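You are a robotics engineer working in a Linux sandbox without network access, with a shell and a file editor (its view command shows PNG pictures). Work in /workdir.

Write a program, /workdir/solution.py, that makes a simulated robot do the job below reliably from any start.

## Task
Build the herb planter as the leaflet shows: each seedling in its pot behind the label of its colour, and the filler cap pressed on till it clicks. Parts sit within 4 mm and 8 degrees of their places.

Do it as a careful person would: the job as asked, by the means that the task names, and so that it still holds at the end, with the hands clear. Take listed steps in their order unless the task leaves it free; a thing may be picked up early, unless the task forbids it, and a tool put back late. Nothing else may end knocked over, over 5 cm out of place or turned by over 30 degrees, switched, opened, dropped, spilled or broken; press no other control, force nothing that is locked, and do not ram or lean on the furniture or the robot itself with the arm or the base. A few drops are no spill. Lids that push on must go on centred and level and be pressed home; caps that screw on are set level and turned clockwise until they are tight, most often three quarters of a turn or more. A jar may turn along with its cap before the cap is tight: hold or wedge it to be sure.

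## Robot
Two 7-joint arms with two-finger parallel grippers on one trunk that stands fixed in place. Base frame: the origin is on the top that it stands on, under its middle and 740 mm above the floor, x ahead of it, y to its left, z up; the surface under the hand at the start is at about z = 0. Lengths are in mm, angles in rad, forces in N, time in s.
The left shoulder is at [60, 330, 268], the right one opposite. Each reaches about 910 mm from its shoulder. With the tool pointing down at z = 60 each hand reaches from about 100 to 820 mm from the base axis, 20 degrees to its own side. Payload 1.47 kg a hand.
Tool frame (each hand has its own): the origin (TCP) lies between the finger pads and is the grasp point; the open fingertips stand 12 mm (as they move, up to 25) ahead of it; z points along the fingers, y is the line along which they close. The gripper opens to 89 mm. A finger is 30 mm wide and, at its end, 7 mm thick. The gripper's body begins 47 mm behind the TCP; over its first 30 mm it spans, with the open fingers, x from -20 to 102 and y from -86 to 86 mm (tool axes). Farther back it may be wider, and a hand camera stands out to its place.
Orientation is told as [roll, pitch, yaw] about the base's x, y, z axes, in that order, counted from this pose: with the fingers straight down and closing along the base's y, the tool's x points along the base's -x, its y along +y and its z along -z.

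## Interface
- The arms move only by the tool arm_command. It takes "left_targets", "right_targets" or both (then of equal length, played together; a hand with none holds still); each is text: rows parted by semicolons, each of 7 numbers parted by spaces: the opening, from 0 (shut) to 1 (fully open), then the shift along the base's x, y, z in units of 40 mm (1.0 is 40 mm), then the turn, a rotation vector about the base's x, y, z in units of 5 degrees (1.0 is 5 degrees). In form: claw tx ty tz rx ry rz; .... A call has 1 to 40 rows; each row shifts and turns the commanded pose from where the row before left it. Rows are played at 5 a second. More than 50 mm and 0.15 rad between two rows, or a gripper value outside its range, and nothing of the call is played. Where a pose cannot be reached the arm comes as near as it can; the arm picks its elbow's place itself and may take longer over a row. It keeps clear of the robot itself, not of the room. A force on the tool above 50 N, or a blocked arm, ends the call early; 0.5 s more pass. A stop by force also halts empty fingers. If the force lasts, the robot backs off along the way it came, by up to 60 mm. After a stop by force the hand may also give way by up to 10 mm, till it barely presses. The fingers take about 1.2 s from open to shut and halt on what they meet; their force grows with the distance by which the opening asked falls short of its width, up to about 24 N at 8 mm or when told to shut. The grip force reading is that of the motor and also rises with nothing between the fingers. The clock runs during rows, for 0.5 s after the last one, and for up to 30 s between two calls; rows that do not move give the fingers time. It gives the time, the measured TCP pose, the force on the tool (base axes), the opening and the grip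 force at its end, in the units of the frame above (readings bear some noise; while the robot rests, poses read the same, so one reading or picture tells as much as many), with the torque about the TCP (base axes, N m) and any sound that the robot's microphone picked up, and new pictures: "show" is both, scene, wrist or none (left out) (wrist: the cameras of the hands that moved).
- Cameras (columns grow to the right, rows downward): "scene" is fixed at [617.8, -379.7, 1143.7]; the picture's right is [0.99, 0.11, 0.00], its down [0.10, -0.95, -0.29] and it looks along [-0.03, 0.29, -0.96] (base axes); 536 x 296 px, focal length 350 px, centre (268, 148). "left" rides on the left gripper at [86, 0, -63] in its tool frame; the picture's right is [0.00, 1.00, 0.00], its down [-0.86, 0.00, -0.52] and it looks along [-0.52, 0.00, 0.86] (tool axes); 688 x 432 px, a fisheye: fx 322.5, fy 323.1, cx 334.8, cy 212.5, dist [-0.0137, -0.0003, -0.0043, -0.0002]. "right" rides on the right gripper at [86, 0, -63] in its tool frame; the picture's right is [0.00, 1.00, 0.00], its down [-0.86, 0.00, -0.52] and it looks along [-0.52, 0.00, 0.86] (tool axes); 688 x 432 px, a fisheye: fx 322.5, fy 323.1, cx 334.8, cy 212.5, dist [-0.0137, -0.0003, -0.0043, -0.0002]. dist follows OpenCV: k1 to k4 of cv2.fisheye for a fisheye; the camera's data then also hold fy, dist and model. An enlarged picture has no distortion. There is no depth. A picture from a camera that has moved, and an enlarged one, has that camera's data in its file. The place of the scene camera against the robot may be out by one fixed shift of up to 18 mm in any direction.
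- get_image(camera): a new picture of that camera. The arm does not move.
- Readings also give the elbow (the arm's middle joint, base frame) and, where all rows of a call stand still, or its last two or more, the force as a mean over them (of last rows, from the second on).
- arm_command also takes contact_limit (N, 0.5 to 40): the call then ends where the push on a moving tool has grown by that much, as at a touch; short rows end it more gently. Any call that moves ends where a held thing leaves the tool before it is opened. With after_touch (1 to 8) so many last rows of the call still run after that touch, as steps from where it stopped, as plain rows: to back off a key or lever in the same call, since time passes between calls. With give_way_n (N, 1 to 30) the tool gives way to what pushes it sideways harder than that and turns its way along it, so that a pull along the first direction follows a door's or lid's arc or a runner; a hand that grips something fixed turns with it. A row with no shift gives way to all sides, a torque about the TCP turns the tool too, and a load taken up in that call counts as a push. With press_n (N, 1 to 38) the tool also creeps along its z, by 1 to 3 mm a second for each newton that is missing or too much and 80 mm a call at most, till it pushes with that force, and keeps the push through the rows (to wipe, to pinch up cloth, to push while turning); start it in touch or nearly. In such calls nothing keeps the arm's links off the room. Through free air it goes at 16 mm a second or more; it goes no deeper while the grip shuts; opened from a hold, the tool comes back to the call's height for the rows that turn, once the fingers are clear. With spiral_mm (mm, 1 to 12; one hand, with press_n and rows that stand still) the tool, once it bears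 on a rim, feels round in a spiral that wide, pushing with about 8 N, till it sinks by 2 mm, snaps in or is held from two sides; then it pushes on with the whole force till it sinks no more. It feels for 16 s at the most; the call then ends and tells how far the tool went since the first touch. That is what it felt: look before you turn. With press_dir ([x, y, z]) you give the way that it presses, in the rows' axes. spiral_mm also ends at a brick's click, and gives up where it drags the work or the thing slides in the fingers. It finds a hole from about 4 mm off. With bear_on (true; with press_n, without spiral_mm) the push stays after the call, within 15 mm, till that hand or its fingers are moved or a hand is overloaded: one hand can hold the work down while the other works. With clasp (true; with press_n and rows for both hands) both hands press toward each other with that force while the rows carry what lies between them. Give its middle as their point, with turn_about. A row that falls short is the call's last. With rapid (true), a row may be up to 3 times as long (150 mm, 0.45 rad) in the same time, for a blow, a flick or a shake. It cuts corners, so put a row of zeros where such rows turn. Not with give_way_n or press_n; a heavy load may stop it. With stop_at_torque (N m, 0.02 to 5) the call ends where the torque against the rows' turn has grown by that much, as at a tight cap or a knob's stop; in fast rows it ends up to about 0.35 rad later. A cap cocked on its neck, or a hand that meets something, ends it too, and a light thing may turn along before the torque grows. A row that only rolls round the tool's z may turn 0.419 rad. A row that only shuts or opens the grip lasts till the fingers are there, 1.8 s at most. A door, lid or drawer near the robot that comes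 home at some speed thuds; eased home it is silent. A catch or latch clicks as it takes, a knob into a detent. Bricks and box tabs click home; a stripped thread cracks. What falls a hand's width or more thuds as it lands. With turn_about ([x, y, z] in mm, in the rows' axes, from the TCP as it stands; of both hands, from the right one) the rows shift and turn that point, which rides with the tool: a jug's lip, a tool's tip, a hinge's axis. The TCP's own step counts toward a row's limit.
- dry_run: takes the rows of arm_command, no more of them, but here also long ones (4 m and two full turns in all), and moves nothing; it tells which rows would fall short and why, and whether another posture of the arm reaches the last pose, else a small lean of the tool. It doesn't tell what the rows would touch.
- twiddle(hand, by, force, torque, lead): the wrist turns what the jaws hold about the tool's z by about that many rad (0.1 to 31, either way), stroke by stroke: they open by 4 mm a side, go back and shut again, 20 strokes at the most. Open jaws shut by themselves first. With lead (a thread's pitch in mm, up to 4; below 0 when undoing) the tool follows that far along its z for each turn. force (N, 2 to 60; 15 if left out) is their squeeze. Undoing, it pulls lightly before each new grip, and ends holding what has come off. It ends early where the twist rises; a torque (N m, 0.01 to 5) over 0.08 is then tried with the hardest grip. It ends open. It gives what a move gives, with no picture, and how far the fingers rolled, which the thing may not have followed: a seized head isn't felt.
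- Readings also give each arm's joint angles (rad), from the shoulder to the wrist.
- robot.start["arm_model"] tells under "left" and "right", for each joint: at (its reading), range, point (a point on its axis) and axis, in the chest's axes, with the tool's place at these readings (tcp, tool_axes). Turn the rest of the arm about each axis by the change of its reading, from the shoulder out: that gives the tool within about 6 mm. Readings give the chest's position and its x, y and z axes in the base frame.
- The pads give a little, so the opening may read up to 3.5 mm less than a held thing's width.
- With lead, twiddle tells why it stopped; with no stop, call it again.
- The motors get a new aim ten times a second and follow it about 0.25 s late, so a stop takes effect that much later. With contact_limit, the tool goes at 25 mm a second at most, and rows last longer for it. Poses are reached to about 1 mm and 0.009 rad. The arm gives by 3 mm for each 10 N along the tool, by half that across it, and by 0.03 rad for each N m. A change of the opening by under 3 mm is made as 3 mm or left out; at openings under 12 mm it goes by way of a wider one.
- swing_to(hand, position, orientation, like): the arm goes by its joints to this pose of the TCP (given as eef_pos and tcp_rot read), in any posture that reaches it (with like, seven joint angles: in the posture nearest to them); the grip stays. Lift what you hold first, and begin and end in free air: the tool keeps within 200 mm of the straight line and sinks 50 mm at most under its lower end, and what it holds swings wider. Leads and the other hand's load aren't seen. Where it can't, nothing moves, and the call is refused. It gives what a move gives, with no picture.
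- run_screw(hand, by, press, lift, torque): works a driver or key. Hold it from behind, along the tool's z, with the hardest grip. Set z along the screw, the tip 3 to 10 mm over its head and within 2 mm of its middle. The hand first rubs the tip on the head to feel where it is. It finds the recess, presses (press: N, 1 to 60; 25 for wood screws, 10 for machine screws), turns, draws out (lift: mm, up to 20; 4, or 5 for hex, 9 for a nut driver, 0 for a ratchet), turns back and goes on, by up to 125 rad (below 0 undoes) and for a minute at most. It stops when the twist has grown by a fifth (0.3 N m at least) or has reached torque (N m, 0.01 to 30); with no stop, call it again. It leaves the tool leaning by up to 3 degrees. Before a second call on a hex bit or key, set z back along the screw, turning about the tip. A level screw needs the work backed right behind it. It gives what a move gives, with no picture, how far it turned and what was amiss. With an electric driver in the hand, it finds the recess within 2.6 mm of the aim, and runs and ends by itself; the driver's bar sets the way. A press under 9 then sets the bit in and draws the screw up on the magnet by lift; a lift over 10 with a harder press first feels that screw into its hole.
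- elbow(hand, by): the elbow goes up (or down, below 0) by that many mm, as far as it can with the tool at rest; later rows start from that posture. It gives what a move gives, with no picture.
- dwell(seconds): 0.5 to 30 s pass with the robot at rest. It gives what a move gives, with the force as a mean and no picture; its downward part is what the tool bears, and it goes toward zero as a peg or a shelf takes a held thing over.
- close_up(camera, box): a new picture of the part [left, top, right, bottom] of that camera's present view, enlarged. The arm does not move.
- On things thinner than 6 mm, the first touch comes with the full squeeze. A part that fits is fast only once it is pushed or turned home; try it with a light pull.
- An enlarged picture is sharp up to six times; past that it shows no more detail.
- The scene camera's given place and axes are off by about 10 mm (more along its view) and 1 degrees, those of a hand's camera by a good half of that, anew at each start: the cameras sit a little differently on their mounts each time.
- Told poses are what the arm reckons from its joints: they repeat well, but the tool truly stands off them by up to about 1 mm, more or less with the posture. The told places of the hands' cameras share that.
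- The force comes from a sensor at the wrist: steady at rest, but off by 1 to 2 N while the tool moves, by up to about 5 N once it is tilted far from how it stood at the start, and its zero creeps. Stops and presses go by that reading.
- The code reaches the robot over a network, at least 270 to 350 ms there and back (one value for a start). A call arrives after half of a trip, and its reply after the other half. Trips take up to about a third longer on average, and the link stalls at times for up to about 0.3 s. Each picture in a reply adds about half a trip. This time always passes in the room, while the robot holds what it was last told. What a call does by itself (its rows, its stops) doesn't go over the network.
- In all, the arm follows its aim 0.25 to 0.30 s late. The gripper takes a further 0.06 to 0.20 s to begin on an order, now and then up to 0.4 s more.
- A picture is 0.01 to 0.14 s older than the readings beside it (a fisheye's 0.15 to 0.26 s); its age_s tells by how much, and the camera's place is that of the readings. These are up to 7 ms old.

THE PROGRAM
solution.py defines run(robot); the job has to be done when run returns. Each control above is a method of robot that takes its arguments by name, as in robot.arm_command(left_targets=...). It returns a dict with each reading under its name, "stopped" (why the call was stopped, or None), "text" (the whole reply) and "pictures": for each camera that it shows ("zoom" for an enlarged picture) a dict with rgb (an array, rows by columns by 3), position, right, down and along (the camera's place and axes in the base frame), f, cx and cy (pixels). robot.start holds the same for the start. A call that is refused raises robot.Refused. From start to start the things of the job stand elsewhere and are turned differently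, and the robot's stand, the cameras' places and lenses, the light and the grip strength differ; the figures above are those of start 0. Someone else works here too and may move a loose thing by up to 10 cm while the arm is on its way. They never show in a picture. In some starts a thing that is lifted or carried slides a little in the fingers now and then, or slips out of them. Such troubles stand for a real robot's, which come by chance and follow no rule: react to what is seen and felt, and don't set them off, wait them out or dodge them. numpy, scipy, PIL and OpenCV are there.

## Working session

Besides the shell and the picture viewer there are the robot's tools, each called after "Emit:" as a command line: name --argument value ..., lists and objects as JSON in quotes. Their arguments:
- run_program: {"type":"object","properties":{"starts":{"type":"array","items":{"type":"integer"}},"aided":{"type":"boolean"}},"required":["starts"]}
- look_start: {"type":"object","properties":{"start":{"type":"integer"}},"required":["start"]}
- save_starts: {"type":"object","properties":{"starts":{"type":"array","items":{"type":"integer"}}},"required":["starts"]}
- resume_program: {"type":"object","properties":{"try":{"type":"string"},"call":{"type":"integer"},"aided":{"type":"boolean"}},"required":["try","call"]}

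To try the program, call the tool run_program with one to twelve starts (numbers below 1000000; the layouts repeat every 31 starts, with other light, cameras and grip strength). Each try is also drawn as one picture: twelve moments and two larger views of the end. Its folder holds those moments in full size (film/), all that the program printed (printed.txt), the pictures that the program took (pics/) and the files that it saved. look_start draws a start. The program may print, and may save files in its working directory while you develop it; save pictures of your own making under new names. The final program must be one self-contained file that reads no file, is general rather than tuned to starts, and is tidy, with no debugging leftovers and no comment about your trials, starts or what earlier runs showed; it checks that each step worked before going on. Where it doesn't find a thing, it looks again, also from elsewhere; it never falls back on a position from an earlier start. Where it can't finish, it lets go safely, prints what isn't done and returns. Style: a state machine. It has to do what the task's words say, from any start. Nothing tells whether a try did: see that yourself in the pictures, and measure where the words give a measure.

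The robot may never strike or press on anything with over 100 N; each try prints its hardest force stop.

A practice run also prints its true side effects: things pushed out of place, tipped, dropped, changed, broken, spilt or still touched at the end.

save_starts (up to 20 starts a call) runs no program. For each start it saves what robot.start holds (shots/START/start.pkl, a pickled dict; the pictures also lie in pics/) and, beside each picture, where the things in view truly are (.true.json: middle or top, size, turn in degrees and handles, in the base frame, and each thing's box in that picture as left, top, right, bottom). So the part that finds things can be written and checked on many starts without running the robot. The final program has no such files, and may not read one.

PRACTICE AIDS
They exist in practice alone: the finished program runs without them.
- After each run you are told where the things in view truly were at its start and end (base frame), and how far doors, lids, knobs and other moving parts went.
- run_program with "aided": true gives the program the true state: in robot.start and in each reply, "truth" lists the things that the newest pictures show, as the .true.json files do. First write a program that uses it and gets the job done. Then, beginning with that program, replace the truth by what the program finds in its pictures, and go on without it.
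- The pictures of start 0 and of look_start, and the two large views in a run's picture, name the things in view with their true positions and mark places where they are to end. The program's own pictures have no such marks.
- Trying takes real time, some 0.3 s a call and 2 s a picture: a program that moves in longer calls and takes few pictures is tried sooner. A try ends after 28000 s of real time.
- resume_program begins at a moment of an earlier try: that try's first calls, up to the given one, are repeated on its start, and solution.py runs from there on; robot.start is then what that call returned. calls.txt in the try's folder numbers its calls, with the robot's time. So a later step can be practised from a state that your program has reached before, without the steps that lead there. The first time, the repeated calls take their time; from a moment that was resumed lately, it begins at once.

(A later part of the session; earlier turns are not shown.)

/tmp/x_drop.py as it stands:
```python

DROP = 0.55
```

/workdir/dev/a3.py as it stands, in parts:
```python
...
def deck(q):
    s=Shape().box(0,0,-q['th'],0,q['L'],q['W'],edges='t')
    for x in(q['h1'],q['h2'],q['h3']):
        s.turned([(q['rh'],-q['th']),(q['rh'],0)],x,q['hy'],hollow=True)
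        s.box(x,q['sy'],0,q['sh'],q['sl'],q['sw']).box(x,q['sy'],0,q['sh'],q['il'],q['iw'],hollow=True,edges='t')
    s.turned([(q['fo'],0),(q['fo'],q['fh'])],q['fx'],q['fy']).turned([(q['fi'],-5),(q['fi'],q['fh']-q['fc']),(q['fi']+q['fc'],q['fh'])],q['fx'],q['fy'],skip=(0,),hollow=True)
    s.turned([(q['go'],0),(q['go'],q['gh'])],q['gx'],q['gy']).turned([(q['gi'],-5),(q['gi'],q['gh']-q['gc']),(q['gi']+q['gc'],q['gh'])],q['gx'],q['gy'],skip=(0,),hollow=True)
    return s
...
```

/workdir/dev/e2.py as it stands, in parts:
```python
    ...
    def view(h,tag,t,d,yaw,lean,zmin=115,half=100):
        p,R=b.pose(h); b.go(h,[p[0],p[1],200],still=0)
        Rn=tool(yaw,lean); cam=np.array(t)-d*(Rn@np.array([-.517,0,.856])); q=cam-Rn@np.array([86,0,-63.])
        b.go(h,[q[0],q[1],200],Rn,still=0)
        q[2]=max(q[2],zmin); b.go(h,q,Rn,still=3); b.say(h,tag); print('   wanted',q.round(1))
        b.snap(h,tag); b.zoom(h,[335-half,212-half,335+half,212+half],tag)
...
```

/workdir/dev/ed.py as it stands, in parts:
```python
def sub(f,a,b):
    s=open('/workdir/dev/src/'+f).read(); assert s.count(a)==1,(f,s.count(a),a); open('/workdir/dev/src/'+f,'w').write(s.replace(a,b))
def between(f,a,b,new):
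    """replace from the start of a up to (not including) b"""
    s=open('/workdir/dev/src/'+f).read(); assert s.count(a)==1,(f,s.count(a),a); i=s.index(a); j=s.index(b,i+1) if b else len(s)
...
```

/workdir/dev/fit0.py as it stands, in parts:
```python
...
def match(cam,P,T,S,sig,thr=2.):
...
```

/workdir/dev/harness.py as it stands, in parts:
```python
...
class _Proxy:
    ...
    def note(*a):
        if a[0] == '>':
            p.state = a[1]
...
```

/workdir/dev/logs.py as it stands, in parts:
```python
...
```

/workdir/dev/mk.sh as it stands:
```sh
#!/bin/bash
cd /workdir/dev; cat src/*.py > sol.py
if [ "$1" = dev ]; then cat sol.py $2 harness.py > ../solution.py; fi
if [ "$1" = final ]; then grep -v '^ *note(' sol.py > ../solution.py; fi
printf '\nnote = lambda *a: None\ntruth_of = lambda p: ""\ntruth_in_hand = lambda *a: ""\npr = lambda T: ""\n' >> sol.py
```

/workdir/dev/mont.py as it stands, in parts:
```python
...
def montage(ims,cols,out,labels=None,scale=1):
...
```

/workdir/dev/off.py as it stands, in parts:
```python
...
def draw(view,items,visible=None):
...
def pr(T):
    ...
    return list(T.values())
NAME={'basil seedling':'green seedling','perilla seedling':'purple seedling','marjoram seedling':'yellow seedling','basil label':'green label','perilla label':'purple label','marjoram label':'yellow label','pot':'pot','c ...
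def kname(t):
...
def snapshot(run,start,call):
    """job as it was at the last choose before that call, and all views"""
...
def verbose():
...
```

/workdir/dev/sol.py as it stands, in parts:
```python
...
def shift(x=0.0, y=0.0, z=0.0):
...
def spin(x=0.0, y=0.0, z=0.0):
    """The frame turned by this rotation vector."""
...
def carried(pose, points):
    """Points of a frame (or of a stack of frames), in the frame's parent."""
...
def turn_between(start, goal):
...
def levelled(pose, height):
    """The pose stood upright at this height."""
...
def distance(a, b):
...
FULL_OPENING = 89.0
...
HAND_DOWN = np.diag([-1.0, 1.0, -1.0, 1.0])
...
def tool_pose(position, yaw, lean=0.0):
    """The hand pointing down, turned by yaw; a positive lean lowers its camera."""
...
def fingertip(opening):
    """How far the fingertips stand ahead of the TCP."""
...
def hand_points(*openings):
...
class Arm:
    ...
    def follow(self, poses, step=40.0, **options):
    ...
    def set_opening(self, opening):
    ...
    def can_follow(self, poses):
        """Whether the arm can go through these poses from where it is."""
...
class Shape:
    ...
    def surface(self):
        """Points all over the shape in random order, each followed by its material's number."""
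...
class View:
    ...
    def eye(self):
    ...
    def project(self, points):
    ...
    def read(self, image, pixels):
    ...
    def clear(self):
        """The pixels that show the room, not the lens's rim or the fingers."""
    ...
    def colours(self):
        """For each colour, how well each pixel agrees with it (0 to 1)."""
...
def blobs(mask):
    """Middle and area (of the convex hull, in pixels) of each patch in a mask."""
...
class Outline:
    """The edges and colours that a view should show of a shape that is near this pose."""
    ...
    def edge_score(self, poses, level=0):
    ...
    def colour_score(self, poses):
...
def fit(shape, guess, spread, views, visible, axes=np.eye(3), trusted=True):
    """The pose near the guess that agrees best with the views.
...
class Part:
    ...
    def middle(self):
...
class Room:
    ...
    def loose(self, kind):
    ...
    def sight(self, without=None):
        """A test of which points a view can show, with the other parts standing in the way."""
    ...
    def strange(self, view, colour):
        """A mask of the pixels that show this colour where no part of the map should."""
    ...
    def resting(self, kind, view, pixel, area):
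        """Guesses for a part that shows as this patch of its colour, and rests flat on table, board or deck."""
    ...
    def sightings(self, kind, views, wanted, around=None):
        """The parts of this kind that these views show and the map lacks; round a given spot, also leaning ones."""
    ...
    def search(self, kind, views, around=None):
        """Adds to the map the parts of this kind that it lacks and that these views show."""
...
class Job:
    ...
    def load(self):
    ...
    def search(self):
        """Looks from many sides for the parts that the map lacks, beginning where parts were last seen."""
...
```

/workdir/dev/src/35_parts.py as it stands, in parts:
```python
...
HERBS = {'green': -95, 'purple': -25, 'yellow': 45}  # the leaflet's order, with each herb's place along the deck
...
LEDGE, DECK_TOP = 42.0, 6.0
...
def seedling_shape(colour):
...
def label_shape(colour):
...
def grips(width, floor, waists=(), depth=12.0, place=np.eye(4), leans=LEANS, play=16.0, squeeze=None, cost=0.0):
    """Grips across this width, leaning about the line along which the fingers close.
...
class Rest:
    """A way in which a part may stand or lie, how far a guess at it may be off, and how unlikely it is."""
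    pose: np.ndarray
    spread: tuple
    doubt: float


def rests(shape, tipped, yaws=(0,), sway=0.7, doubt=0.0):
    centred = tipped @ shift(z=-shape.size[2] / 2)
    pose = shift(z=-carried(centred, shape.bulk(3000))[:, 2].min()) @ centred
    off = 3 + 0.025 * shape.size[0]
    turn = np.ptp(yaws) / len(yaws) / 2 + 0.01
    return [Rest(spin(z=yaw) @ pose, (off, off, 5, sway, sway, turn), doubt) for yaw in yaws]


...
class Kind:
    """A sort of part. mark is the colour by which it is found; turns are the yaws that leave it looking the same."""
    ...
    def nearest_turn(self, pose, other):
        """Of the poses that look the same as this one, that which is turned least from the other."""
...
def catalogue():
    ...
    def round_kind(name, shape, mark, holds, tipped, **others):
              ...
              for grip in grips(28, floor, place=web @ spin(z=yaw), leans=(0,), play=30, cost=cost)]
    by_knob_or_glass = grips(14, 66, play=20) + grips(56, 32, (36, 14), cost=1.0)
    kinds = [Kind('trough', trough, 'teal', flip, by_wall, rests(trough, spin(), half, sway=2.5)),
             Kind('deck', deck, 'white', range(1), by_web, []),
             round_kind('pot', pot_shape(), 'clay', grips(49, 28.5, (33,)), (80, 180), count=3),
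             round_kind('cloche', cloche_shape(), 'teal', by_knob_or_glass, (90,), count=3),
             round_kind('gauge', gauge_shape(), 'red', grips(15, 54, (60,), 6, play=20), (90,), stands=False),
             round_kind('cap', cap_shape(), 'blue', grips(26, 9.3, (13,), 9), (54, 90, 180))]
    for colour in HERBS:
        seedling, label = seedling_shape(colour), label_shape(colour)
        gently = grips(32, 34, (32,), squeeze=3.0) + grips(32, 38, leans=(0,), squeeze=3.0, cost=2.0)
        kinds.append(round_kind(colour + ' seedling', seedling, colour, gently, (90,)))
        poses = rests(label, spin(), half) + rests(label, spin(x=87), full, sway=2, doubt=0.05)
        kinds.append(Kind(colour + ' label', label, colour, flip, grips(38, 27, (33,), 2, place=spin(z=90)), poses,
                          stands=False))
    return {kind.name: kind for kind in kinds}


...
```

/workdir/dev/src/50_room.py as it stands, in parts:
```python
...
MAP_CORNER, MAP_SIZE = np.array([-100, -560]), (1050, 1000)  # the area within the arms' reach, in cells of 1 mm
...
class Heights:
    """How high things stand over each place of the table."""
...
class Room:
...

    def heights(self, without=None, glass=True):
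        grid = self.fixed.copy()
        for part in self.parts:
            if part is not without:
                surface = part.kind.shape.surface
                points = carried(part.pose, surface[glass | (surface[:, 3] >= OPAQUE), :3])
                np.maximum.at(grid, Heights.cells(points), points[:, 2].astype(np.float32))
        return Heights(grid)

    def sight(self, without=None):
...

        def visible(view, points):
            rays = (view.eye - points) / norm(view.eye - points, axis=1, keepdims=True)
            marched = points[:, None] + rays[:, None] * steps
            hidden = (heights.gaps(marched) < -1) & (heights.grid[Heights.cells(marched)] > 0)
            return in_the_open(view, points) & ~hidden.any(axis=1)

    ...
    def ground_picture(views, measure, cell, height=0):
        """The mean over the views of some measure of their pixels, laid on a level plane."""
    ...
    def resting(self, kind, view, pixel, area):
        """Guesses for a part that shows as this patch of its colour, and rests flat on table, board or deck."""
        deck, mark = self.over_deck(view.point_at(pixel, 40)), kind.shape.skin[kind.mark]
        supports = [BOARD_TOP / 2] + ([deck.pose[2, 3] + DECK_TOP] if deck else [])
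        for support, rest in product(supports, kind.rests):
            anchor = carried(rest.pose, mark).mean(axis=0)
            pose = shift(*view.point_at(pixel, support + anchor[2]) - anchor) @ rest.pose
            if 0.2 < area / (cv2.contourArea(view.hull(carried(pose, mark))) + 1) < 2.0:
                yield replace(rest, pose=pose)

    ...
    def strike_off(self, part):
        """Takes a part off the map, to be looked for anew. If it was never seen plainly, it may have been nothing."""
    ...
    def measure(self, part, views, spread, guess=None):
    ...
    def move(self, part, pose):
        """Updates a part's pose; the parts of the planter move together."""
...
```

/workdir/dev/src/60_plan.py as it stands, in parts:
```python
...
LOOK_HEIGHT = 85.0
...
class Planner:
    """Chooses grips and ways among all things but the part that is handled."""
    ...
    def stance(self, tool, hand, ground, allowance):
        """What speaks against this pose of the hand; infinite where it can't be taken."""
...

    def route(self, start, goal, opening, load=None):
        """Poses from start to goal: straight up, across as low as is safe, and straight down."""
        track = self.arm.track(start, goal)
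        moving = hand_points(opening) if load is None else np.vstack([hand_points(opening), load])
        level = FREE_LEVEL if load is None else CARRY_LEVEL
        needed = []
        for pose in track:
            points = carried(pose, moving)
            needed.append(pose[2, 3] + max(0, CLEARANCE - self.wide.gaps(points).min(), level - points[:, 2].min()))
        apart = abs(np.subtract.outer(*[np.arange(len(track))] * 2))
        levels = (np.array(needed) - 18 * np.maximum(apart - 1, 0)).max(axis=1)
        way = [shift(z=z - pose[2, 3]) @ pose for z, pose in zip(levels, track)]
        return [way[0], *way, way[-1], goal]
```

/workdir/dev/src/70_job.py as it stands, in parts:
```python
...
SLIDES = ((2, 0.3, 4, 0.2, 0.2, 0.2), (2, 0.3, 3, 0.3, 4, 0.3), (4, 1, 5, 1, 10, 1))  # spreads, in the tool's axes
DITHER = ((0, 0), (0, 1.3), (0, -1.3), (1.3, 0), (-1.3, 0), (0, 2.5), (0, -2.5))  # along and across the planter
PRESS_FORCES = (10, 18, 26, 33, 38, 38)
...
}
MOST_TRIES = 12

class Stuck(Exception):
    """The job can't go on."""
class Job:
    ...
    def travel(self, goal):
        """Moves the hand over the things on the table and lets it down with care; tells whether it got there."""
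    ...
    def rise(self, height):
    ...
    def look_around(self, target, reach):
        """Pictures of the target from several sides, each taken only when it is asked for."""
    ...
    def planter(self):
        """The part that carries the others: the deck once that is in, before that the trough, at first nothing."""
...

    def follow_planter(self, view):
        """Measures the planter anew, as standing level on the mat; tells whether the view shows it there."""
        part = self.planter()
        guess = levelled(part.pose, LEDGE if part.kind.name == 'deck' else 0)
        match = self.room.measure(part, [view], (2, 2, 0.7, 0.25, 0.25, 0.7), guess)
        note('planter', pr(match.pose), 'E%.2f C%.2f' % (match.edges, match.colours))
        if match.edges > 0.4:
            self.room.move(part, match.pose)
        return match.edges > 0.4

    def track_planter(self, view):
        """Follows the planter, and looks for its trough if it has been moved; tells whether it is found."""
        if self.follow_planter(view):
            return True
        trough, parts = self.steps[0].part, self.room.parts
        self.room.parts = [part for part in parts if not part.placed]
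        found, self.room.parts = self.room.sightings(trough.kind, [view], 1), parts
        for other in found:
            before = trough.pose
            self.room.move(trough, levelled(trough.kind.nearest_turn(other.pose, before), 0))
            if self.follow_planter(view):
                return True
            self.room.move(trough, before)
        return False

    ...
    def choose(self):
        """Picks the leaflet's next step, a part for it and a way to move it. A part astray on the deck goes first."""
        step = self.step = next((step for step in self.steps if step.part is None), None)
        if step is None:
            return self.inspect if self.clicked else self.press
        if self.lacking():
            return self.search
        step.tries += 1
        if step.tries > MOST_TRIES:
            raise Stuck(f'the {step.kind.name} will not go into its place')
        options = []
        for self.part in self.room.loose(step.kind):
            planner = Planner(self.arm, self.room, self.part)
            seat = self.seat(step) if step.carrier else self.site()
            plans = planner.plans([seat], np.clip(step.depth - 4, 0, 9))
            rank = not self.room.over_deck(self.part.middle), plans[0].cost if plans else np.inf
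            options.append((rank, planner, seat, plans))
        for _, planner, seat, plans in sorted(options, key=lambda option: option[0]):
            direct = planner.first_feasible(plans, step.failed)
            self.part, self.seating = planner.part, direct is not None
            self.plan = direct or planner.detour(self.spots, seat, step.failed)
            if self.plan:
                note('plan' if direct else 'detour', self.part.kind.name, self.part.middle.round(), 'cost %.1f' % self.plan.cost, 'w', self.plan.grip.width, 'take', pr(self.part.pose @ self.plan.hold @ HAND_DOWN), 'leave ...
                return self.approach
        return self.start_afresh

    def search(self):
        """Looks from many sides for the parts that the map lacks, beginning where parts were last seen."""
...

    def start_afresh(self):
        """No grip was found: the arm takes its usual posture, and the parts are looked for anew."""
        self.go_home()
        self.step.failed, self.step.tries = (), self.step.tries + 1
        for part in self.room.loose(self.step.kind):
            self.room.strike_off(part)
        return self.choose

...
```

View /tmp/m1.png

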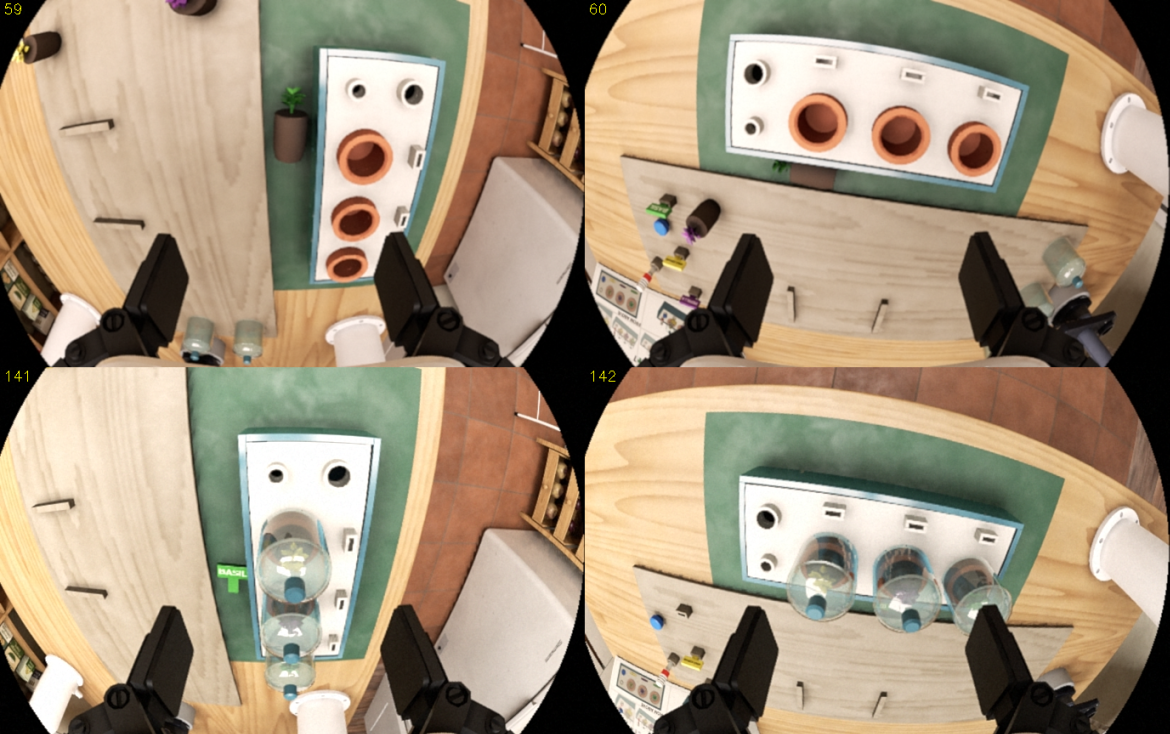

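```bash
cd /workdir/dev && cat > drops.py <<'E'
from off import *
for d in sorted(glob.glob('/workdir/runs/*_start*')):
    run,start=map(int,re.search(r'(\d+)_start(\d+)',d).groups())
    if run<int(sys.argv[1]): continue
    try: tr=open(d+'/trace.txt').read().split('\n'); st,log=load(run,start)
    except Exception: continue
    P=[(i,r.get('truth')) for i,(n,k,r) in enumerate(log) for c in (r.get('pictures') or {})]
    kind=None; inj=False; n=0; out=[]; base=None
    for l in tr:
        m=re.match(r'\[ *(\d+) +(\d+)s p(\d+)\] (.*)',l)
        if not m: continue
        base=int(m[1]) if base is None else base
        c,t=int(m[1])-base,m[4]
        if t.startswith(('plan ','detour')): kind=re.match(r'(?:plan|detour)(?: left| right)? ([a-z ]+?) (\[|cost)',t)[1]; inj=False
        if t.startswith('INJ'): inj=True
        if t.startswith('> lift'): n+=1; p0=np.array([r['right_eef_pos'] for _,_,r in log[:c] if 'right_eef_pos' in r][-1])
        if t.startswith('> recover') and (not inj or len(sys.argv)>2):
            p=np.array([r['right_eef_pos'] for _,_,r in log[:c] if 'right_eef_pos' in r][-1])
            T=[x for i,tt in P if c<=i<c+14 for x in tt or [] if kname(x)==kind]
            x=min(T,key=lambda x:norm((x['centre']-p)[:2])) if T else None
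            out.append('%s%s %s->%s lies %s t%s'%('*'*inj,kind,p0[:2].round().astype(int).tolist(),p.round().astype(int).tolist(),x and [int(v) for v in x['centre']],x and x['tilt']))
    print(run,start,n,'lifts;','; '.join(out))
E
python3 drops.py 10
```

```text
10 0 0 lifts; 
10 11 17 lifts; 
10 2 17 lifts; 
10 7 11 lifts; 
11 14 0 lifts; 
12 14 0 lifts; 
13 0 16 lifts; 
13 14 13 lifts; purple seedling [619, -122]->[620, -121, 94] lies [621, -119, 44] t0; purple seedling [620, -121]->[619, -121, 95] lies [621, -117, 44] t0
13 7 17 lifts; cloche [115, -116]->[189, -152, 182] lies [133, -127, 50] t0
14 14 0 lifts; 
15 1 12 lifts; purple seedling [620, -119]->[620, -120, 95] lies [619, -116, 44] t0; cloche [100, 161]->[391, -174, 238] lies [373, -193, 47] t75
15 14 16 lifts; pot [227, -119]->[481, -272, 142] lies [413, -274, 42] t0; purple seedling [619, -122]->[619, -122, 95] lies [623, -121, 44] t0
15 3 16 lifts; 
15 4 15 lifts; purple seedling [621, -118]->[621, -118, 95] lies [620, -118, 44] t0; yellow seedling [635, 80]->[472, -273, 136] lies [473, -259, 60] t0
15 5 24 lifts; green seedling [621, -24]->[621, -25, 95] lies [623, -27, 44] t0; green seedling [624, -27]->[624, -28, 94] lies [625, -29, 44] t0; purple seedling [620, -119]->[620, -119, 95] lies [620, -119, 44] t0; purple seedling [620, -118]->[620, -118, 95] lies [622, -114, 44] t0; purple seedling [621, -114]->[621, -115, 95] lies [621, -114, 44] t0; purple seedling [622, -115]->[400, -273, 147] lies [621, -113, 44] t0
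15 6 18 lifts; pot [225, 70]->[330, -270, 179] lies [225, -119, 30] t0; pot [228, 68]->[265, -52, 144] lies [225, -24, 30] t0; pot [225, -26]->[331, -272, 139] lies [225, -119, 30] t0; purple seedling [620, -120]->[620, -120, 95] lies [620, -116, 44] t0; purple seedling [620, -118]->[620, -117, 94] lies [621, -116, 44] t0; purple seedling [621, -117]->[621, -117, 94] lies [621, -116, 44] t0; purple seedling [620, -117]->[402, -270, 166] lies [436, -247, 82] t0; cloche [156, 163]->[155, 162, 130] lies [178, 103, 38] t89
16 0 18 lifts; 
16 7 7 lifts; 
```

View /workdir/start0/pics/000_scene.png

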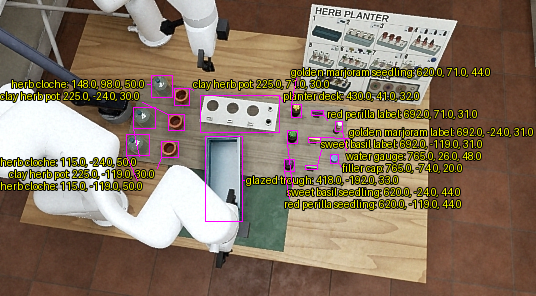

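```bash
cd /workdir/dev && cat > t12.py <<'E'
from off import *
verbose()
j,V=snapshot(16,0,474); K=j.kinds; k=K['green label']; room=j.room
room.phantoms.clear()
vs=V[147:150]
true=None
T=[t for t in vs[0].truth if 'basil label' in t['name']]; print(T[0]['centre'],T[0]['yaw'],T[0]['tilt'])
P=room.lost[-1].pose; print(pr(P))
for i in list(range(141,153)):
    v=V[i]; o=Outline(v,k.shape,P,room.sight())
    print(i,v.eye.round(),'share %.2f n %d'%(o.share,len(o.points)),'E %.2f C %.2f'%((o.edge_score(P),o.colour_score(P)) if len(o.points) else (0,0)),[(p.round().tolist(),round(a)) for p,a in blobs(room.strange(v,'green')) if norm(p-v.project(P[:3,3]))<60])
print(room.sightings(k,vs,1,np.array([394,-196,0])))
ims=[]
for i in (147,149):
    v=V[i]; im=draw(v,[(k.shape,P)],room.sight()); u=(v.project(P[:3,3])*2).astype(int); ims.append(cv2.resize(im[max(0,u[1]-90):u[1]+90,max(0,u[0]-120):u[0]+120],(480,360)))
montage(ims,2,'/tmp/m1.png',[147,149],1)
E
python3 t12.py
```

```text
[396.0, -196.0, 3.0] 84.0 90
(373.3 -194.0 3.0) r(90.1 -0.7 83.9)
141 [ 596. -257.  260.] share 0.75 n 155 E 0.61 C 0.73 [([274.0, 258.0], 202)]
142 [ 462. -393.  272.] share 0.23 n 44 E 0.16 C 0.00 []
143 [ 460. -125.  273.] share 0.76 n 148 E 0.65 C 0.75 [([264.0, 160.0], 369)]
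144 [ 553. -196.  260.] share 0.80 n 168 E 0.60 C 0.80 [([334.0, 222.0], 289)]
145 [ 418. -330.  272.] share 0.52 n 101 E 0.03 C 0.07 []
146 [416. -62. 272.] share 0.73 n 163 E 0.66 C 0.57 [([325.0, 214.0], 313)]
147 [ 553. -196.  259.] share 0.80 n 168 E 0.61 C 0.81 [([334.0, 222.0], 280)]
148 [ 418. -329.  273.] share 0.53 n 103 E 0.08 C 0.11 []
149 [416. -61. 272.] share 0.73 n 161 E 0.65 C 0.59 [([325.0, 215.0], 321)]
150 [ 553. -196.  260.] share 0.80 n 168 E 0.63 C 0.80 [([334.0, 220.0], 264)]
151 [ 418. -329.  272.] share 0.52 n 101 E 0.10 C 0.10 []
152 [416. -62. 272.] share 0.73 n 162 E 0.65 C 0.60 [([325.0, 215.0], 323)]
patch green label [ 403 -205   13] 0.09
patch green label [ 406 -187   46] 0.03
search green label 1 3 []
[]
```

View /tmp/m1.png

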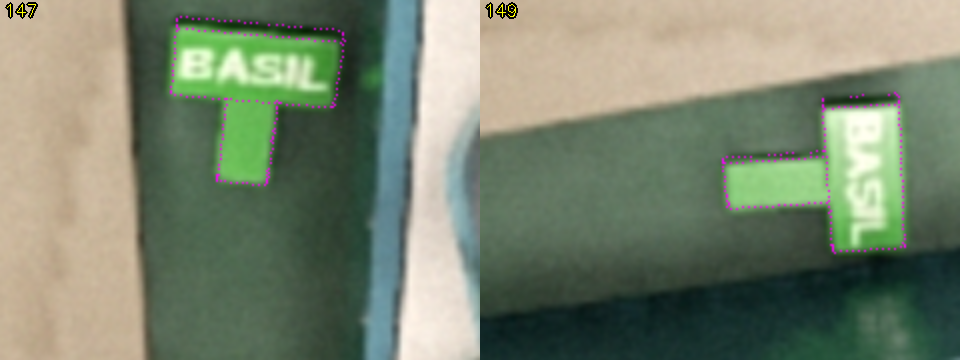

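```bash
cd /workdir/dev && python3 - <<'E'
from ed import *
f='50_room.py'
between(f,"    def heights(self, without=None, glass=True):","        def visible(view, points):",'''    def heights(self, without=None):
        grid = self.fixed.copy()
        for part in self.parts:
            if part is not without:
                points = carried(part.pose, part.kind.shape.surface[:, :3])
                np.maximum.at(grid, Heights.cells(points), points[:, 2].astype(np.float32))
        return Heights(grid)

    def sight(self, without=None):
        """A test of which points a view can show, with the other parts standing in the way."""
        heights, steps = self.heights(without), np.arange(2.0, 130, 2.5)[:, None]

''')
sub(f,"anchor = carried(rest.pose, mark).mean(axis=0)\n","anchor = carried(rest.pose, mark - (0, 0, rest.bias)).mean(axis=0)\n")
f='35_parts.py'
sub(f,"""    doubt: float


def rests(shape, tipped, yaws=(0,), sway=0.7, doubt=0.0):""","""    doubt: float
    bias: float = 0.0  # how much nearer to its foot its patch of colour is centred than when it stands


def rests(shape, tipped, yaws=(0,), sway=0.7, doubt=0.0, bias=0.0):""")
sub(f,"sway, sway, turn), doubt) for yaw","sway, sway, turn), doubt, bias) for yaw")
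between(f,"    for colour in HERBS:\n        seedling, label","    return {kind.name",'''    gently = grips(32, 34, (32, 18), squeeze=3.0) + grips(32, 38, leans=(0,), squeeze=3.0, cost=2.0)
    by_sides = grips(38, 27, (33,), 2, place=spin(z=90))
    by_faces = grips(5.6, 29, (33,), -4, play=14, cost=2.0)
    by_ends = [grip for yaw in flip for grip in grips(41.3, -2, place=shift(z=21.3) @ spin(x=90) @ spin(z=yaw), cost=1.0)]
    for colour in HERBS:
        seedling, label = seedling_shape(colour), label_shape(colour)
        poses = rests(label, spin(), half) + rests(label, spin(x=88), full, sway=2, doubt=0.05, bias=7)
        kinds += [round_kind(colour + ' seedling', seedling, colour, gently, (90,)),
                  Kind(colour + ' label', label, colour, flip, by_sides + by_faces + by_ends, poses, stands=False)]
''')
f='60_plan.py'
sub(f,"    def route(self, start, goal, opening, load=None):",'''    def shove(self, wall, length):
        """A pose of the shut hand against this wall of the trough, from which it can push it that far; or None."""
        hand, options = hand_points(0), []
        for along, lean, yaw in product(range(-100, 101, 20), (0, 20, 40), range(0, 360, 90)):
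            touch = wall @ shift(16, along, 36) @ spin(y=lean) @ tool_pose((0, 0, fingertip(0)), yaw)
            poses = [shift(*wall[:3, 0] * ahead) @ touch for ahead in (8, 0)]
            if abs(carried(inv(self.part.pose), [touch[:3, 3]])[0, :2] / self.part.kind.shape.size[:2]).min() < 0.42:
                options.append((sum(self.stance(pose, hand, 0, 0) for pose in poses) + abs(along) / 15, poses))
        for cost, (start, touch) in sorted(options, key=lambda option: option[0])[:10]:
            way = self.route(self.arm.pose, start, 0) + [shift(*wall[:3, 0] * -length) @ touch]
            if cost < np.inf and self.arm.can_follow(way):
                return touch
        return None

    def route(self, start, goal, opening, load=None):''')
f='70_job.py'
sub(f,"""        for _, planner, seat, plans in sorted(options, key=lambda option: option[0]):
""","""        options.sort(key=lambda option: option[0])
        for _, planner, seat, plans in options:
""")
sub(f,"""                return self.approach
        return self.start_afresh
""","""                return self.approach
        self.part = options[0][1].part
        return self.make_room if self.steps[1].part else self.start_afresh
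""")
sub(f,"    def start_afresh(self):",'''    def make_room(self):
        """If the part can't be taken because it lies against the planter, that is pushed away from it on the mat."""
        trough = self.steps[0].part
        walls = [trough.pose @ spin(z=90 * side) @ shift(trough.kind.shape.size[side % 2] / 2) for side in range(4)]
        gap, wall = max(((carried(inv(wall), [self.part.middle])[0, 0], wall) for wall in walls), key=lambda pair: pair[0])
        way = -wall[:3, 0]
        on_mat = [length for length in range(12, SHOVE + 1, 5)
                  if (abs(carried(inv(self.mat), [trough.middle + length * way])[0, :2]) < MAT_PLAY).all()]
        touch = Planner(self.arm, self.room, trough).shove(wall, on_mat[-1]) if on_mat and -10 < gap < 70 else None
        note('shove', gap, way, on_mat[-1:], None if touch is None else pr(touch @ HAND_DOWN))
        if touch is None:
            return self.start_afresh
        self.arm.set_opening(0)
        if self.travel(shift(*-8 * way) @ touch):
            self.arm.follow([shift(*on_mat[-1] * way) @ touch], 4, contact_limit=32)
            pushed = max(0, (self.arm.pose - touch)[:3, 3] @ way - 3)
            note('pushed', pushed, self.arm.force, self.arm.reading['stopped'])
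            self.room.move(trough, shift(*pushed * way) @ trough.pose)
            self.arm.follow([shift(*-8 * way) @ self.arm.pose], 5)
        self.rise(LOOK_HEIGHT)
        self.arm.asked = FULL_OPENING
        self.room.strike_off(self.part)
        if not any(map(self.track_planter, self.look_around(trough.middle, 330))):
            raise Stuck('the planter is not to be seen')
        return self.choose

    def start_afresh(self):''')
sub(f,"MOST_TRIES = 12","SHOVE, MAT_PLAY = 42, (65, 52)  # how far the planter is pushed to make room, and may stand off the mat's middle\nMOST_TRIES = 12")
between(f,"    def follow_planter(self, view):","    def track_planter",'''    def follow_planter(self, view):
        """Measures the planter anew, as standing level on the mat; tells whether the view shows it there."""
        part = self.planter()
        pose = levelled(part.pose, LEDGE if part.kind.name == 'deck' else 0)
        match = self.room.measure(part, [view], STANDING, pose)
        if match.edges < 0.55:
            moved = fit(part.kind.shape, pose, (12, 12, 0.3, 0.1, 0.1, 7), [view], in_the_open).pose
            match = max(match, self.room.measure(part, [view], STANDING, moved), key=lambda m: m.edges)
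        note('planter', pr(match.pose), 'E%.2f C%.2f' % (match.edges, match.colours))
        if match.edges > 0.4:
            self.room.move(part, match.pose)
        return match.edges > 0.4

''')
sub(f,"DITHER = ","STANDING = (2, 2, 0.7, 0.25, 0.25, 0.7)  # the spread of the planter's pose\nDITHER = ")
E
./mk.sh; grep -h "planter (" ../runs/01[56]*/trace.txt | grep -o "E0\.[0-9]" | sort | uniq -c; cat > t13.py <<'E'
from off import *
verbose()
j,V=snapshot(16,0,474); K=j.kinds; k=K['green label']; room=j.room
room.phantoms.clear()
for i in (141,144,147,150): print(room.sightings(k,V[i:i+3],1,np.array([394,-196,0])))
mask=(room.ground_picture(V[:11], lambda view: view.colours['mat'], 3) > 0.5).astype(np.uint8)
cells = np.argwhere(cv2.morphologyEx(mask, cv2.MORPH_OPEN, np.ones((9, 9), np.uint8))); print(cv2.minAreaRect((cells * 3 + MAP_CORNER).astype(np.float32)))
# planter tracking after a shove
sol.note=lambda *a:None
j.follow_planter(V[147]); deck=j.planter(); true=deck.pose.copy(); rng=np.random.default_rng(1)
for t in range(12):
    v=V[147+t%3]; d=rng.normal(0,1,3)*(5,8,7); room.move(deck,true@shift(d[0],d[1])@spin(z=d[2])); t0=time.time(); ok=j.track_planter(v)
    print(d.round(),ok,pr(inv(true)@deck.pose),'%.1fs'%(time.time()-t0))
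E
python3 t13.py
```

```text
      4 E0.5
     54 E0.6
    143 E0.7
     79 E0.8
patch green label [ 403 -199   16] 0.23
patch green label [ 421 -202   49] 0.05
search green label 1 3 []
[]
patch green label [ 400 -199   16] 0.19
search green label 1 3 []
[]
patch green label [ 400 -199   16] 0.19
search green label 1 3 []
[]
patch green label [ 400 -199   16] 0.18
search green label 1 3 []
[]
((428.0, -279.5), (213.0, 414.0), 90.0)
[2. 7. 2.] True (0.0 0.8 1.2) r(-0.0 -0.4 0.5) 0.2s
[-7.  7.  3.] True (-0.2 0.7 0.0) r(0.3 0.2 -0.0) 0.4s
[-3.  5.  3.] True (-0.0 -0.0 0.4) r(0.1 -0.1 0.2) 0.4s
[1. 0. 4.] True (0.0 0.2 0.3) r(0.1 -0.1 0.0) 0.2s
[-4. -1. -3.] True (-0.2 0.7 -0.0) r(0.3 0.1 -0.0) 0.2s
[ 3.  0. -2.] True (0.1 -0.1 0.3) r(0.2 0.0 -0.1) 0.1s
[-4. -2.  0.] True (-0.0 0.2 0.2) r(0.0 0.0 -0.1) 0.1s
[-1. 10.  7.] True (-0.1 0.7 -0.0) r(0.3 0.2 -0.0) 0.4s
[-14. -15.  -1.] True (-0.5 2.1 0.6) r(-0.0 -0.3 -0.5) 0.4s
[-2.  2.  2.] True (-0.0 0.0 0.1) r(0.0 -0.0 0.1) 0.1s
[11. -9. -3.] True (-0.2 0.7 -0.1) r(0.2 0.1 -0.0) 0.5s
[10.  5.  5.] True (-0.1 0.0 0.4) r(0.1 -0.2 0.2) 0.4s
```

```bash
cd /workdir/dev && cat > t14.py <<'E'
from off import *
j,V=snapshot(16,0,474); K=j.kinds; k=K['green label']; room=j.room
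room.phantoms.clear(); P=room.lost[-1].pose; print(pr(P))
f0=sol.fit
def f(shape,guess,spread,views,*a,**kw):
    m=f0(shape,guess,spread,views,*a,**kw); print('  fit',pr(guess),'->',pr(m.pose),'E%.2f C%.2f'%(m.edges,m.colours),m.views,len(views)); return m
sol.fit=f
vs=V[147:150]
print(room.sightings(k,vs,1))
for v in vs:
    o=Outline(v,k.shape,P,room.sight()); print(o.share,len(o.points),o.edge_score(P),o.colour_score(P))
for pixel,area in blobs(room.strange(vs[0],'green')):
    G=list(room.resting(k,vs[0],pixel,area)); print(pixel,area,len(G),min([norm(turn_between(k.nearest_turn(g.pose,P),P))+distance(g.pose,P) for g in G],default=0))
E
python3 t14.py | head -40
```

```text
(373.3 -194.0 3.0) r(90.1 -0.7 83.9)
  fit (405.7 -195.0 4.3) r(0.0 0.0 15.0) -> (409.5 -194.5 6.0) r(-0.3 0.3 8.7) E0.14 C0.41 3 3
  fit (405.8 -195.0 4.3) r(0.0 0.0 30.0) -> (409.9 -192.2 7.7) r(-0.1 -0.2 21.0) E0.08 C0.44 3 3
  fit (433.9 -195.1 46.7) r(0.0 0.0 30.0) -> (433.8 -193.4 49.9) r(0.3 -0.3 20.8) E0.06 C0.21 3 3
  fit (360.0 -194.7 6.9) r(88.0 0.0 90.0) -> (361.0 -192.8 3.2) r(89.2 0.4 84.6) E0.21 C0.48 3 3
  fit (388.2 -178.6 4.2) r(0.0 0.0 15.0) -> (384.0 -179.5 7.3) r(-0.2 0.1 13.1) E0.08 C0.19 3 3
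[]
0.7962085308056872 168 0.6102539667040838 0.8068773
0.19487179487179487 38 0.3545849989754925 0.44739607
0.7252252252252253 161 0.6491049612916133 0.5886333
[333.69 222.23] 280.5 72 20.369590144867555
```

```bash
cd /workdir/dev && cat > t15.py <<'E'
from off import *
j,V=snapshot(16,0,474); room=j.room; ims=[]
for i in (147,149):
    v=V[i]; m=room.strange(v,'green'); im=v.rgb.copy(); im[v.colours['green']>.5]=(255,255,0); im[m>0]=(255,0,255); ims.append(im[130:310,230:450]); 
    print([(p.round().tolist(),round(a)) for p,a in blobs(m)])
print([(p.kind.name,p.middle.round().tolist()) for p in room.parts if 'green' in p.kind.name])
montage(ims,2,'/tmp/m1.png',[147,149],2)
E
python3 t15.py
```

```text
[([334.0, 222.0], 280)]
[([325.0, 215.0], 321)]
[('green seedling', [338.0, -264.0, 60.0]), ('green label', [395.0, -196.0, 3.0])]
```

View /tmp/m1.png

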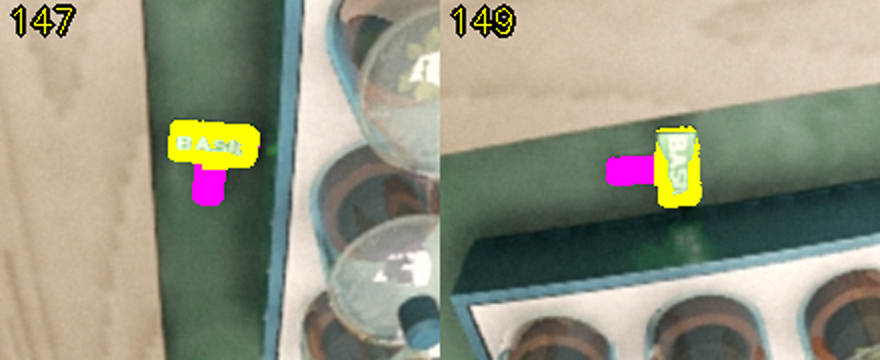

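```bash
cd /workdir/dev && sed -i 's/MAT_PLAY = 42, (65, 52)/MAT_PLAY = 42, (70, 50)/' src/70_job.py && ./mk.sh && cat > t14.py <<'E'
from off import *
verbose()
j,V=snapshot(16,0,474); K=j.kinds; k=K['green label']; room=j.room
room.phantoms.clear(); lab=room.loose(k)[0]; room.parts.remove(lab)
for i in (141,144,147,150): room.sightings(k,V[i:i+3],1,np.array([394,-196,0]))
room.parts.append(lab)
class R:
    def dry_run(s,**k): return {'text':'every row is in reach'}
    Refused=Exception
j.arm.robot=R(); j.step.tries=0
t0=time.time(); s=j.choose(); print(s.__name__,time.time()-t0)
j2,V2=snapshot(16,7,201); j2.arm.robot=R(); j2.step.tries=0
t0=time.time(); s=j2.choose(); print(s.__name__,time.time()-t0)
for J in (j,j2):
    tr=J.steps[0].part; wall=tr.pose@spin(z=90)@shift(56); t=Planner(J.arm,J.room,tr).shove(wall,42); print(pr(t@HAND_DOWN))
    J.room.move(tr,shift(y=-39)@tr.pose); t0=time.time(); s=J.choose(); print(s.__name__,time.time()-t0)
E
python3 t14.py
```

```text
patch green label [ 400 -196   13] 0.26
patch green label [ 418 -202   46] 0.08
search green label 1 3 [(array([ 394., -196.,    3.]), 91, np.float64(0.6))]
patch green label [ 397 -199   13] 0.22
patch green label [ 415 -193   46] 0.04
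search green label 1 3 [(array([ 395., -196.,    3.]), 90, np.float64(0.58))]
patch green label [ 397 -199   13] 0.22
patch green label [ 415 -196   46] 0.03
search green label 1 3 [(array([ 395., -196.,    3.]), 90, np.float64(0.58))]
patch green label [ 397 -199   13] 0.21
patch green label [ 415 -193   46] 0.03
search green label 1 3 [(array([ 394., -196.,    3.]), 90, np.float64(0.58))]
detour green label [ 395. -196.    3.] cost 3.3 w 41.3 take (395.2 -193.6 27.1) r(-0.4 -9.8 -95.8) leave (224.8 72.9 36.6) r(2.0 -10.0 -120.4) 0
approach 1.9076752662658691
make_room 10.046572923660278
(432.4 -206.0 59.9) r(-0.3 -0.3 -90.2)
plan green label [ 395. -196.    3.] cost 9.0 w 38 take (409.2 -197.4 29.0) r(0.2 30.4 -5.8) leave (338.0 -380.3 83.3) r(0.4 -60.0 89.9) 1
approach 0.14837026596069336
(434.6 -201.2 59.8) r(0.1 -0.2 -179.8)
detour green seedling [ 496. -195.   15.] cost 5.6 w 32 take (504.2 -195.6 30.0) r(-0.0 46.9 -4.1) leave (220.9 -9.2 50.4) r(0.0 -45.0 -75.0) 0
approach 0.8687617778778076
```

```bash
cd /workdir/dev && ./mk.sh dev /tmp/x_drop.py
```

```text
(no output)
```

Emit:
run_program --starts '[0,7,6]' --aided true

```text
start 0: the program ran to its end; ended at 934 s after 459 calls; force stops 0; side effects: none; picture: runs/017_start0/film.png
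truly, at the start (base frame, mm): glazed trough middle [418.0, -192.0, 33.0], turned 99.0 degrees; planter deck middle [430.0, 41.0, 32.0], turned 0.0 degrees; clay herb pot middle [225.0, 71.0, 30.0], turned 0.0 degrees; sweet basil seedling middle [620.0, -24.0, 44.0], turned 0.0 degrees; sweet basil label middle [692.0, -119.0, 31.0], turned 0.0 degrees; herb cloche middle [148.0, 98.0, 50.0], turned 40.0 degrees; clay herb pot middle [225.0, -24.0, 30.0], turned 0.0 degrees; red perilla seedling middle [620.0, -119.0, 44.0], turned 0.0 degrees; red perilla label middle [692.0, 71.0, 31.0], turned 0.0 degrees; herb cloche middle [115.0, -24.0, 50.0], turned 0.0 degrees; clay herb pot middle [225.0, -119.0, 30.0], turned 0.0 degrees; golden marjoram seedling middle [620.0, 71.0, 44.0], turned 0.0 degrees; golden marjoram label middle [692.0, -24.0, 31.0], turned 0.0 degrees; herb cloche middle [115.0, -119.0, 50.0], turned 0.0 degrees; water gauge middle [765.0, 26.0, 48.0], turned 0.0 degrees; filler cap middle [765.0, -74.0, 20.0], turned 0.0 degrees
truly, at the end (base frame, mm): glazed trough middle [429.0, -312.0, 25.0], turned -1.0 degrees; planter deck middle [430.0, -312.0, 52.0], turned -1.0 degrees; clay herb pot middle [336.0, -295.0, 42.0], turned -1.0 degrees; sweet basil seedling middle [336.0, -296.0, 60.0], turned 81.0 degrees; sweet basil label middle [692.0, -119.0, 31.0], turned 0.0 degrees; herb cloche middle [148.0, 98.0, 50.0], turned 40.0 degrees; clay herb pot middle [406.0, -298.0, 42.0], turned -1.0 degrees; red perilla seedling middle [404.0, -184.0, 16.0], turned 87.0 degrees; red perilla label middle [692.0, 71.0, 31.0], turned 0.0 degrees; herb cloche middle [115.0, -24.0, 50.0], turned 0.0 degrees; clay herb pot middle [476.0, -297.0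, 42.0], turned 8.0 degrees; golden marjoram seedling middle [620.0, 71.0, 44.0], turned 0.0 degrees; golden marjoram label middle [692.0, -24.0, 31.0], turned 0.0 degrees; herb cloche middle [115.0, -119.0, 50.0], turned 0.0 degrees; water gauge middle [765.0, 26.0, 48.0], turned 0.0 degrees; filler cap middle [765.0, -74.0, 20.0], turned 0.0 degrees
Cannot go on: the purple seedling will not go into its place
Not done: purple seedling, yellow seedling, cloche, cloche, cloche, green label, purple label, yellow label, gauge, cap, the cap's click
calls 459 clock 934.1 cpu 120

start 7: the program ran to its end; ended at 1476 s after 702 calls; force stops 0; side effects: none; picture: runs/017_start7/film.png
truly, at the start (base frame, mm): glazed trough middle [398.0, -188.0, 33.0], turned -74.0 degrees; planter deck middle [430.0, 41.0, 32.0], turned 0.0 degrees; clay herb pot middle [225.0, 71.0, 30.0], turned 0.0 degrees; sweet basil seedling middle [620.0, -24.0, 44.0], turned 0.0 degrees; sweet basil label middle [692.0, -119.0, 31.0], turned 0.0 degrees; herb cloche middle [95.0, 155.0, 44.0], turned -78.0 degrees; clay herb pot middle [225.0, -24.0, 30.0], turned 0.0 degrees; red perilla seedling middle [620.0, -119.0, 44.0], turned 0.0 degrees; red perilla label middle [692.0, 71.0, 31.0], turned 0.0 degrees; herb cloche middle [115.0, -24.0, 50.0], turned 0.0 degrees; clay herb pot middle [225.0, -119.0, 30.0], turned 0.0 degrees; golden marjoram seedling middle [620.0, 71.0, 44.0], turned 0.0 degrees; golden marjoram label middle [692.0, -24.0, 31.0], turned 0.0 degrees; herb cloche middle [115.0, -119.0, 50.0], turned 0.0 degrees; water gauge middle [765.0, 26.0, 48.0], turned 0.0 degrees; filler cap middle [717.0, -71.0, 20.0], turned 7.0 degrees
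truly, at the end (base frame, mm): glazed trough middle [435.0, -309.0, 25.0], turned 0.0 degrees; planter deck middle [435.0, -308.0, 52.0], turned 0.0 degrees; clay herb pot middle [411.0, -293.0, 42.0], turned 11.0 degrees; sweet basil seedling middle [342.0, -294.0, 60.0], turned -4.0 degrees; sweet basil label middle [340.0, -346.0, 69.0], turned 0.0 degrees; herb cloche middle [342.0, -293.0, 88.0], turned -64.0 degrees; clay herb pot middle [341.0, -293.0, 42.0], turned 10.0 degrees; red perilla seedling middle [411.0, -294.0, 60.0], turned 1.0 degrees; red perilla label middle [563.0, -179.0, 9.0], turned -137.0 degrees; herb cloche middle [479.0, -294.0, 88.0], turned -132.0 degrees; clay herb pot middle [479.0, -295.0, 42.0], turned -1.0 degrees; golden marjoram seedling middle [479.0, -295.0, 60.0], turned 0.0 degrees; golden marjoram label middle [692.0, -22.0, 31.0], turned 0.0 degrees; herb cloche middle [411.0, -293.0, 88.0], turned 108.0 degrees; water gauge middle [765.0, 28.0, 48.0], turned 0.0 degrees; filler cap middle [717.0, -69.0, 20.0], turned 7.0 degrees
Cannot go on: the purple label will not go into its place
Not done: purple label, yellow label, gauge, cap, the cap's click
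calls 702 clock 1476.1 cpu 226

start 6: the program ran to its end; ended at 1151 s after 616 calls; force stops 0; side effects: none; picture: runs/017_start6/film.png
truly, at the start (base frame, mm): glazed trough middle [430.0, -96.0, 35.0], turned 0.0 degrees; planter deck middle [430.0, 41.0, 32.0], turned 0.0 degrees; clay herb pot middle [225.0, 71.0, 30.0], turned 0.0 degrees; sweet basil seedling middle [620.0, -24.0, 44.0], turned 0.0 degrees; sweet basil label middle [692.0, -119.0, 31.0], turned 0.0 degrees; herb cloche middle [140.0, 65.0, 50.0], turned 153.0 degrees; clay herb pot middle [225.0, -24.0, 30.0], turned 0.0 degrees; red perilla seedling middle [620.0, -119.0, 44.0], turned 0.0 degrees; red perilla label middle [692.0, 71.0, 31.0], turned 0.0 degrees; herb cloche middle [155.0, 154.0, 45.0], turned -2.0 degrees; clay herb pot middle [225.0, -119.0, 30.0], turned 0.0 degrees; golden marjoram seedling middle [620.0, 71.0, 44.0], turned 0.0 degrees; golden marjoram label middle [692.0, -24.0, 31.0], turned 0.0 degrees; herb cloche middle [115.0, -119.0, 50.0], turned 0.0 degrees; water gauge middle [765.0, 26.0, 48.0], turned 0.0 degrees; filler cap middle [741.0, -83.0, 20.0], turned 83.0 degrees
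truly, at the end (base frame, mm): glazed trough middle [428.0, -282.0, 25.0], turned 1.0 degrees; planter deck middle [428.0, -282.0, 52.0], turned 1.0 degrees; clay herb pot middle [333.0, -270.0, 42.0], turned 1.0 degrees; sweet basil seedling middle [333.0, -270.0, 60.0], turned 80.0 degrees; sweet basil label middle [334.0, -320.0, 69.0], turned 1.0 degrees; herb cloche middle [333.0, -270.0, 88.0], turned 167.0 degrees; clay herb pot middle [403.0, -269.0, 42.0], turned 1.0 degrees; red perilla seedling middle [403.0, -269.0, 60.0], turned 3.0 degrees; red perilla label middle [404.0, -319.0, 69.0], turned 1.0 degrees; herb cloche middle [404.0, -270.0, 88.0], turned -16.0 degrees; clay herb pot middle [472.0, -268.0, 42.0], turned 2.0 degrees; golden marjoram seedling middle [473.0, -269.0, 60.0], turned 2.0 degrees; golden marjoram label middle [474.0, -319.0, 69.0], turned -179.0 degrees; herb cloche middle [472.0, -269.0, 88.0], turned -26.0 degrees; water gauge middle [531.0, -254.0, 58.0], turned 1.0 degrees; filler cap middle [533.0, -302.0, 62.0], turned 56.0 degrees
The herb planter is built.
calls 616 clock 1150.8 cpu 124
```

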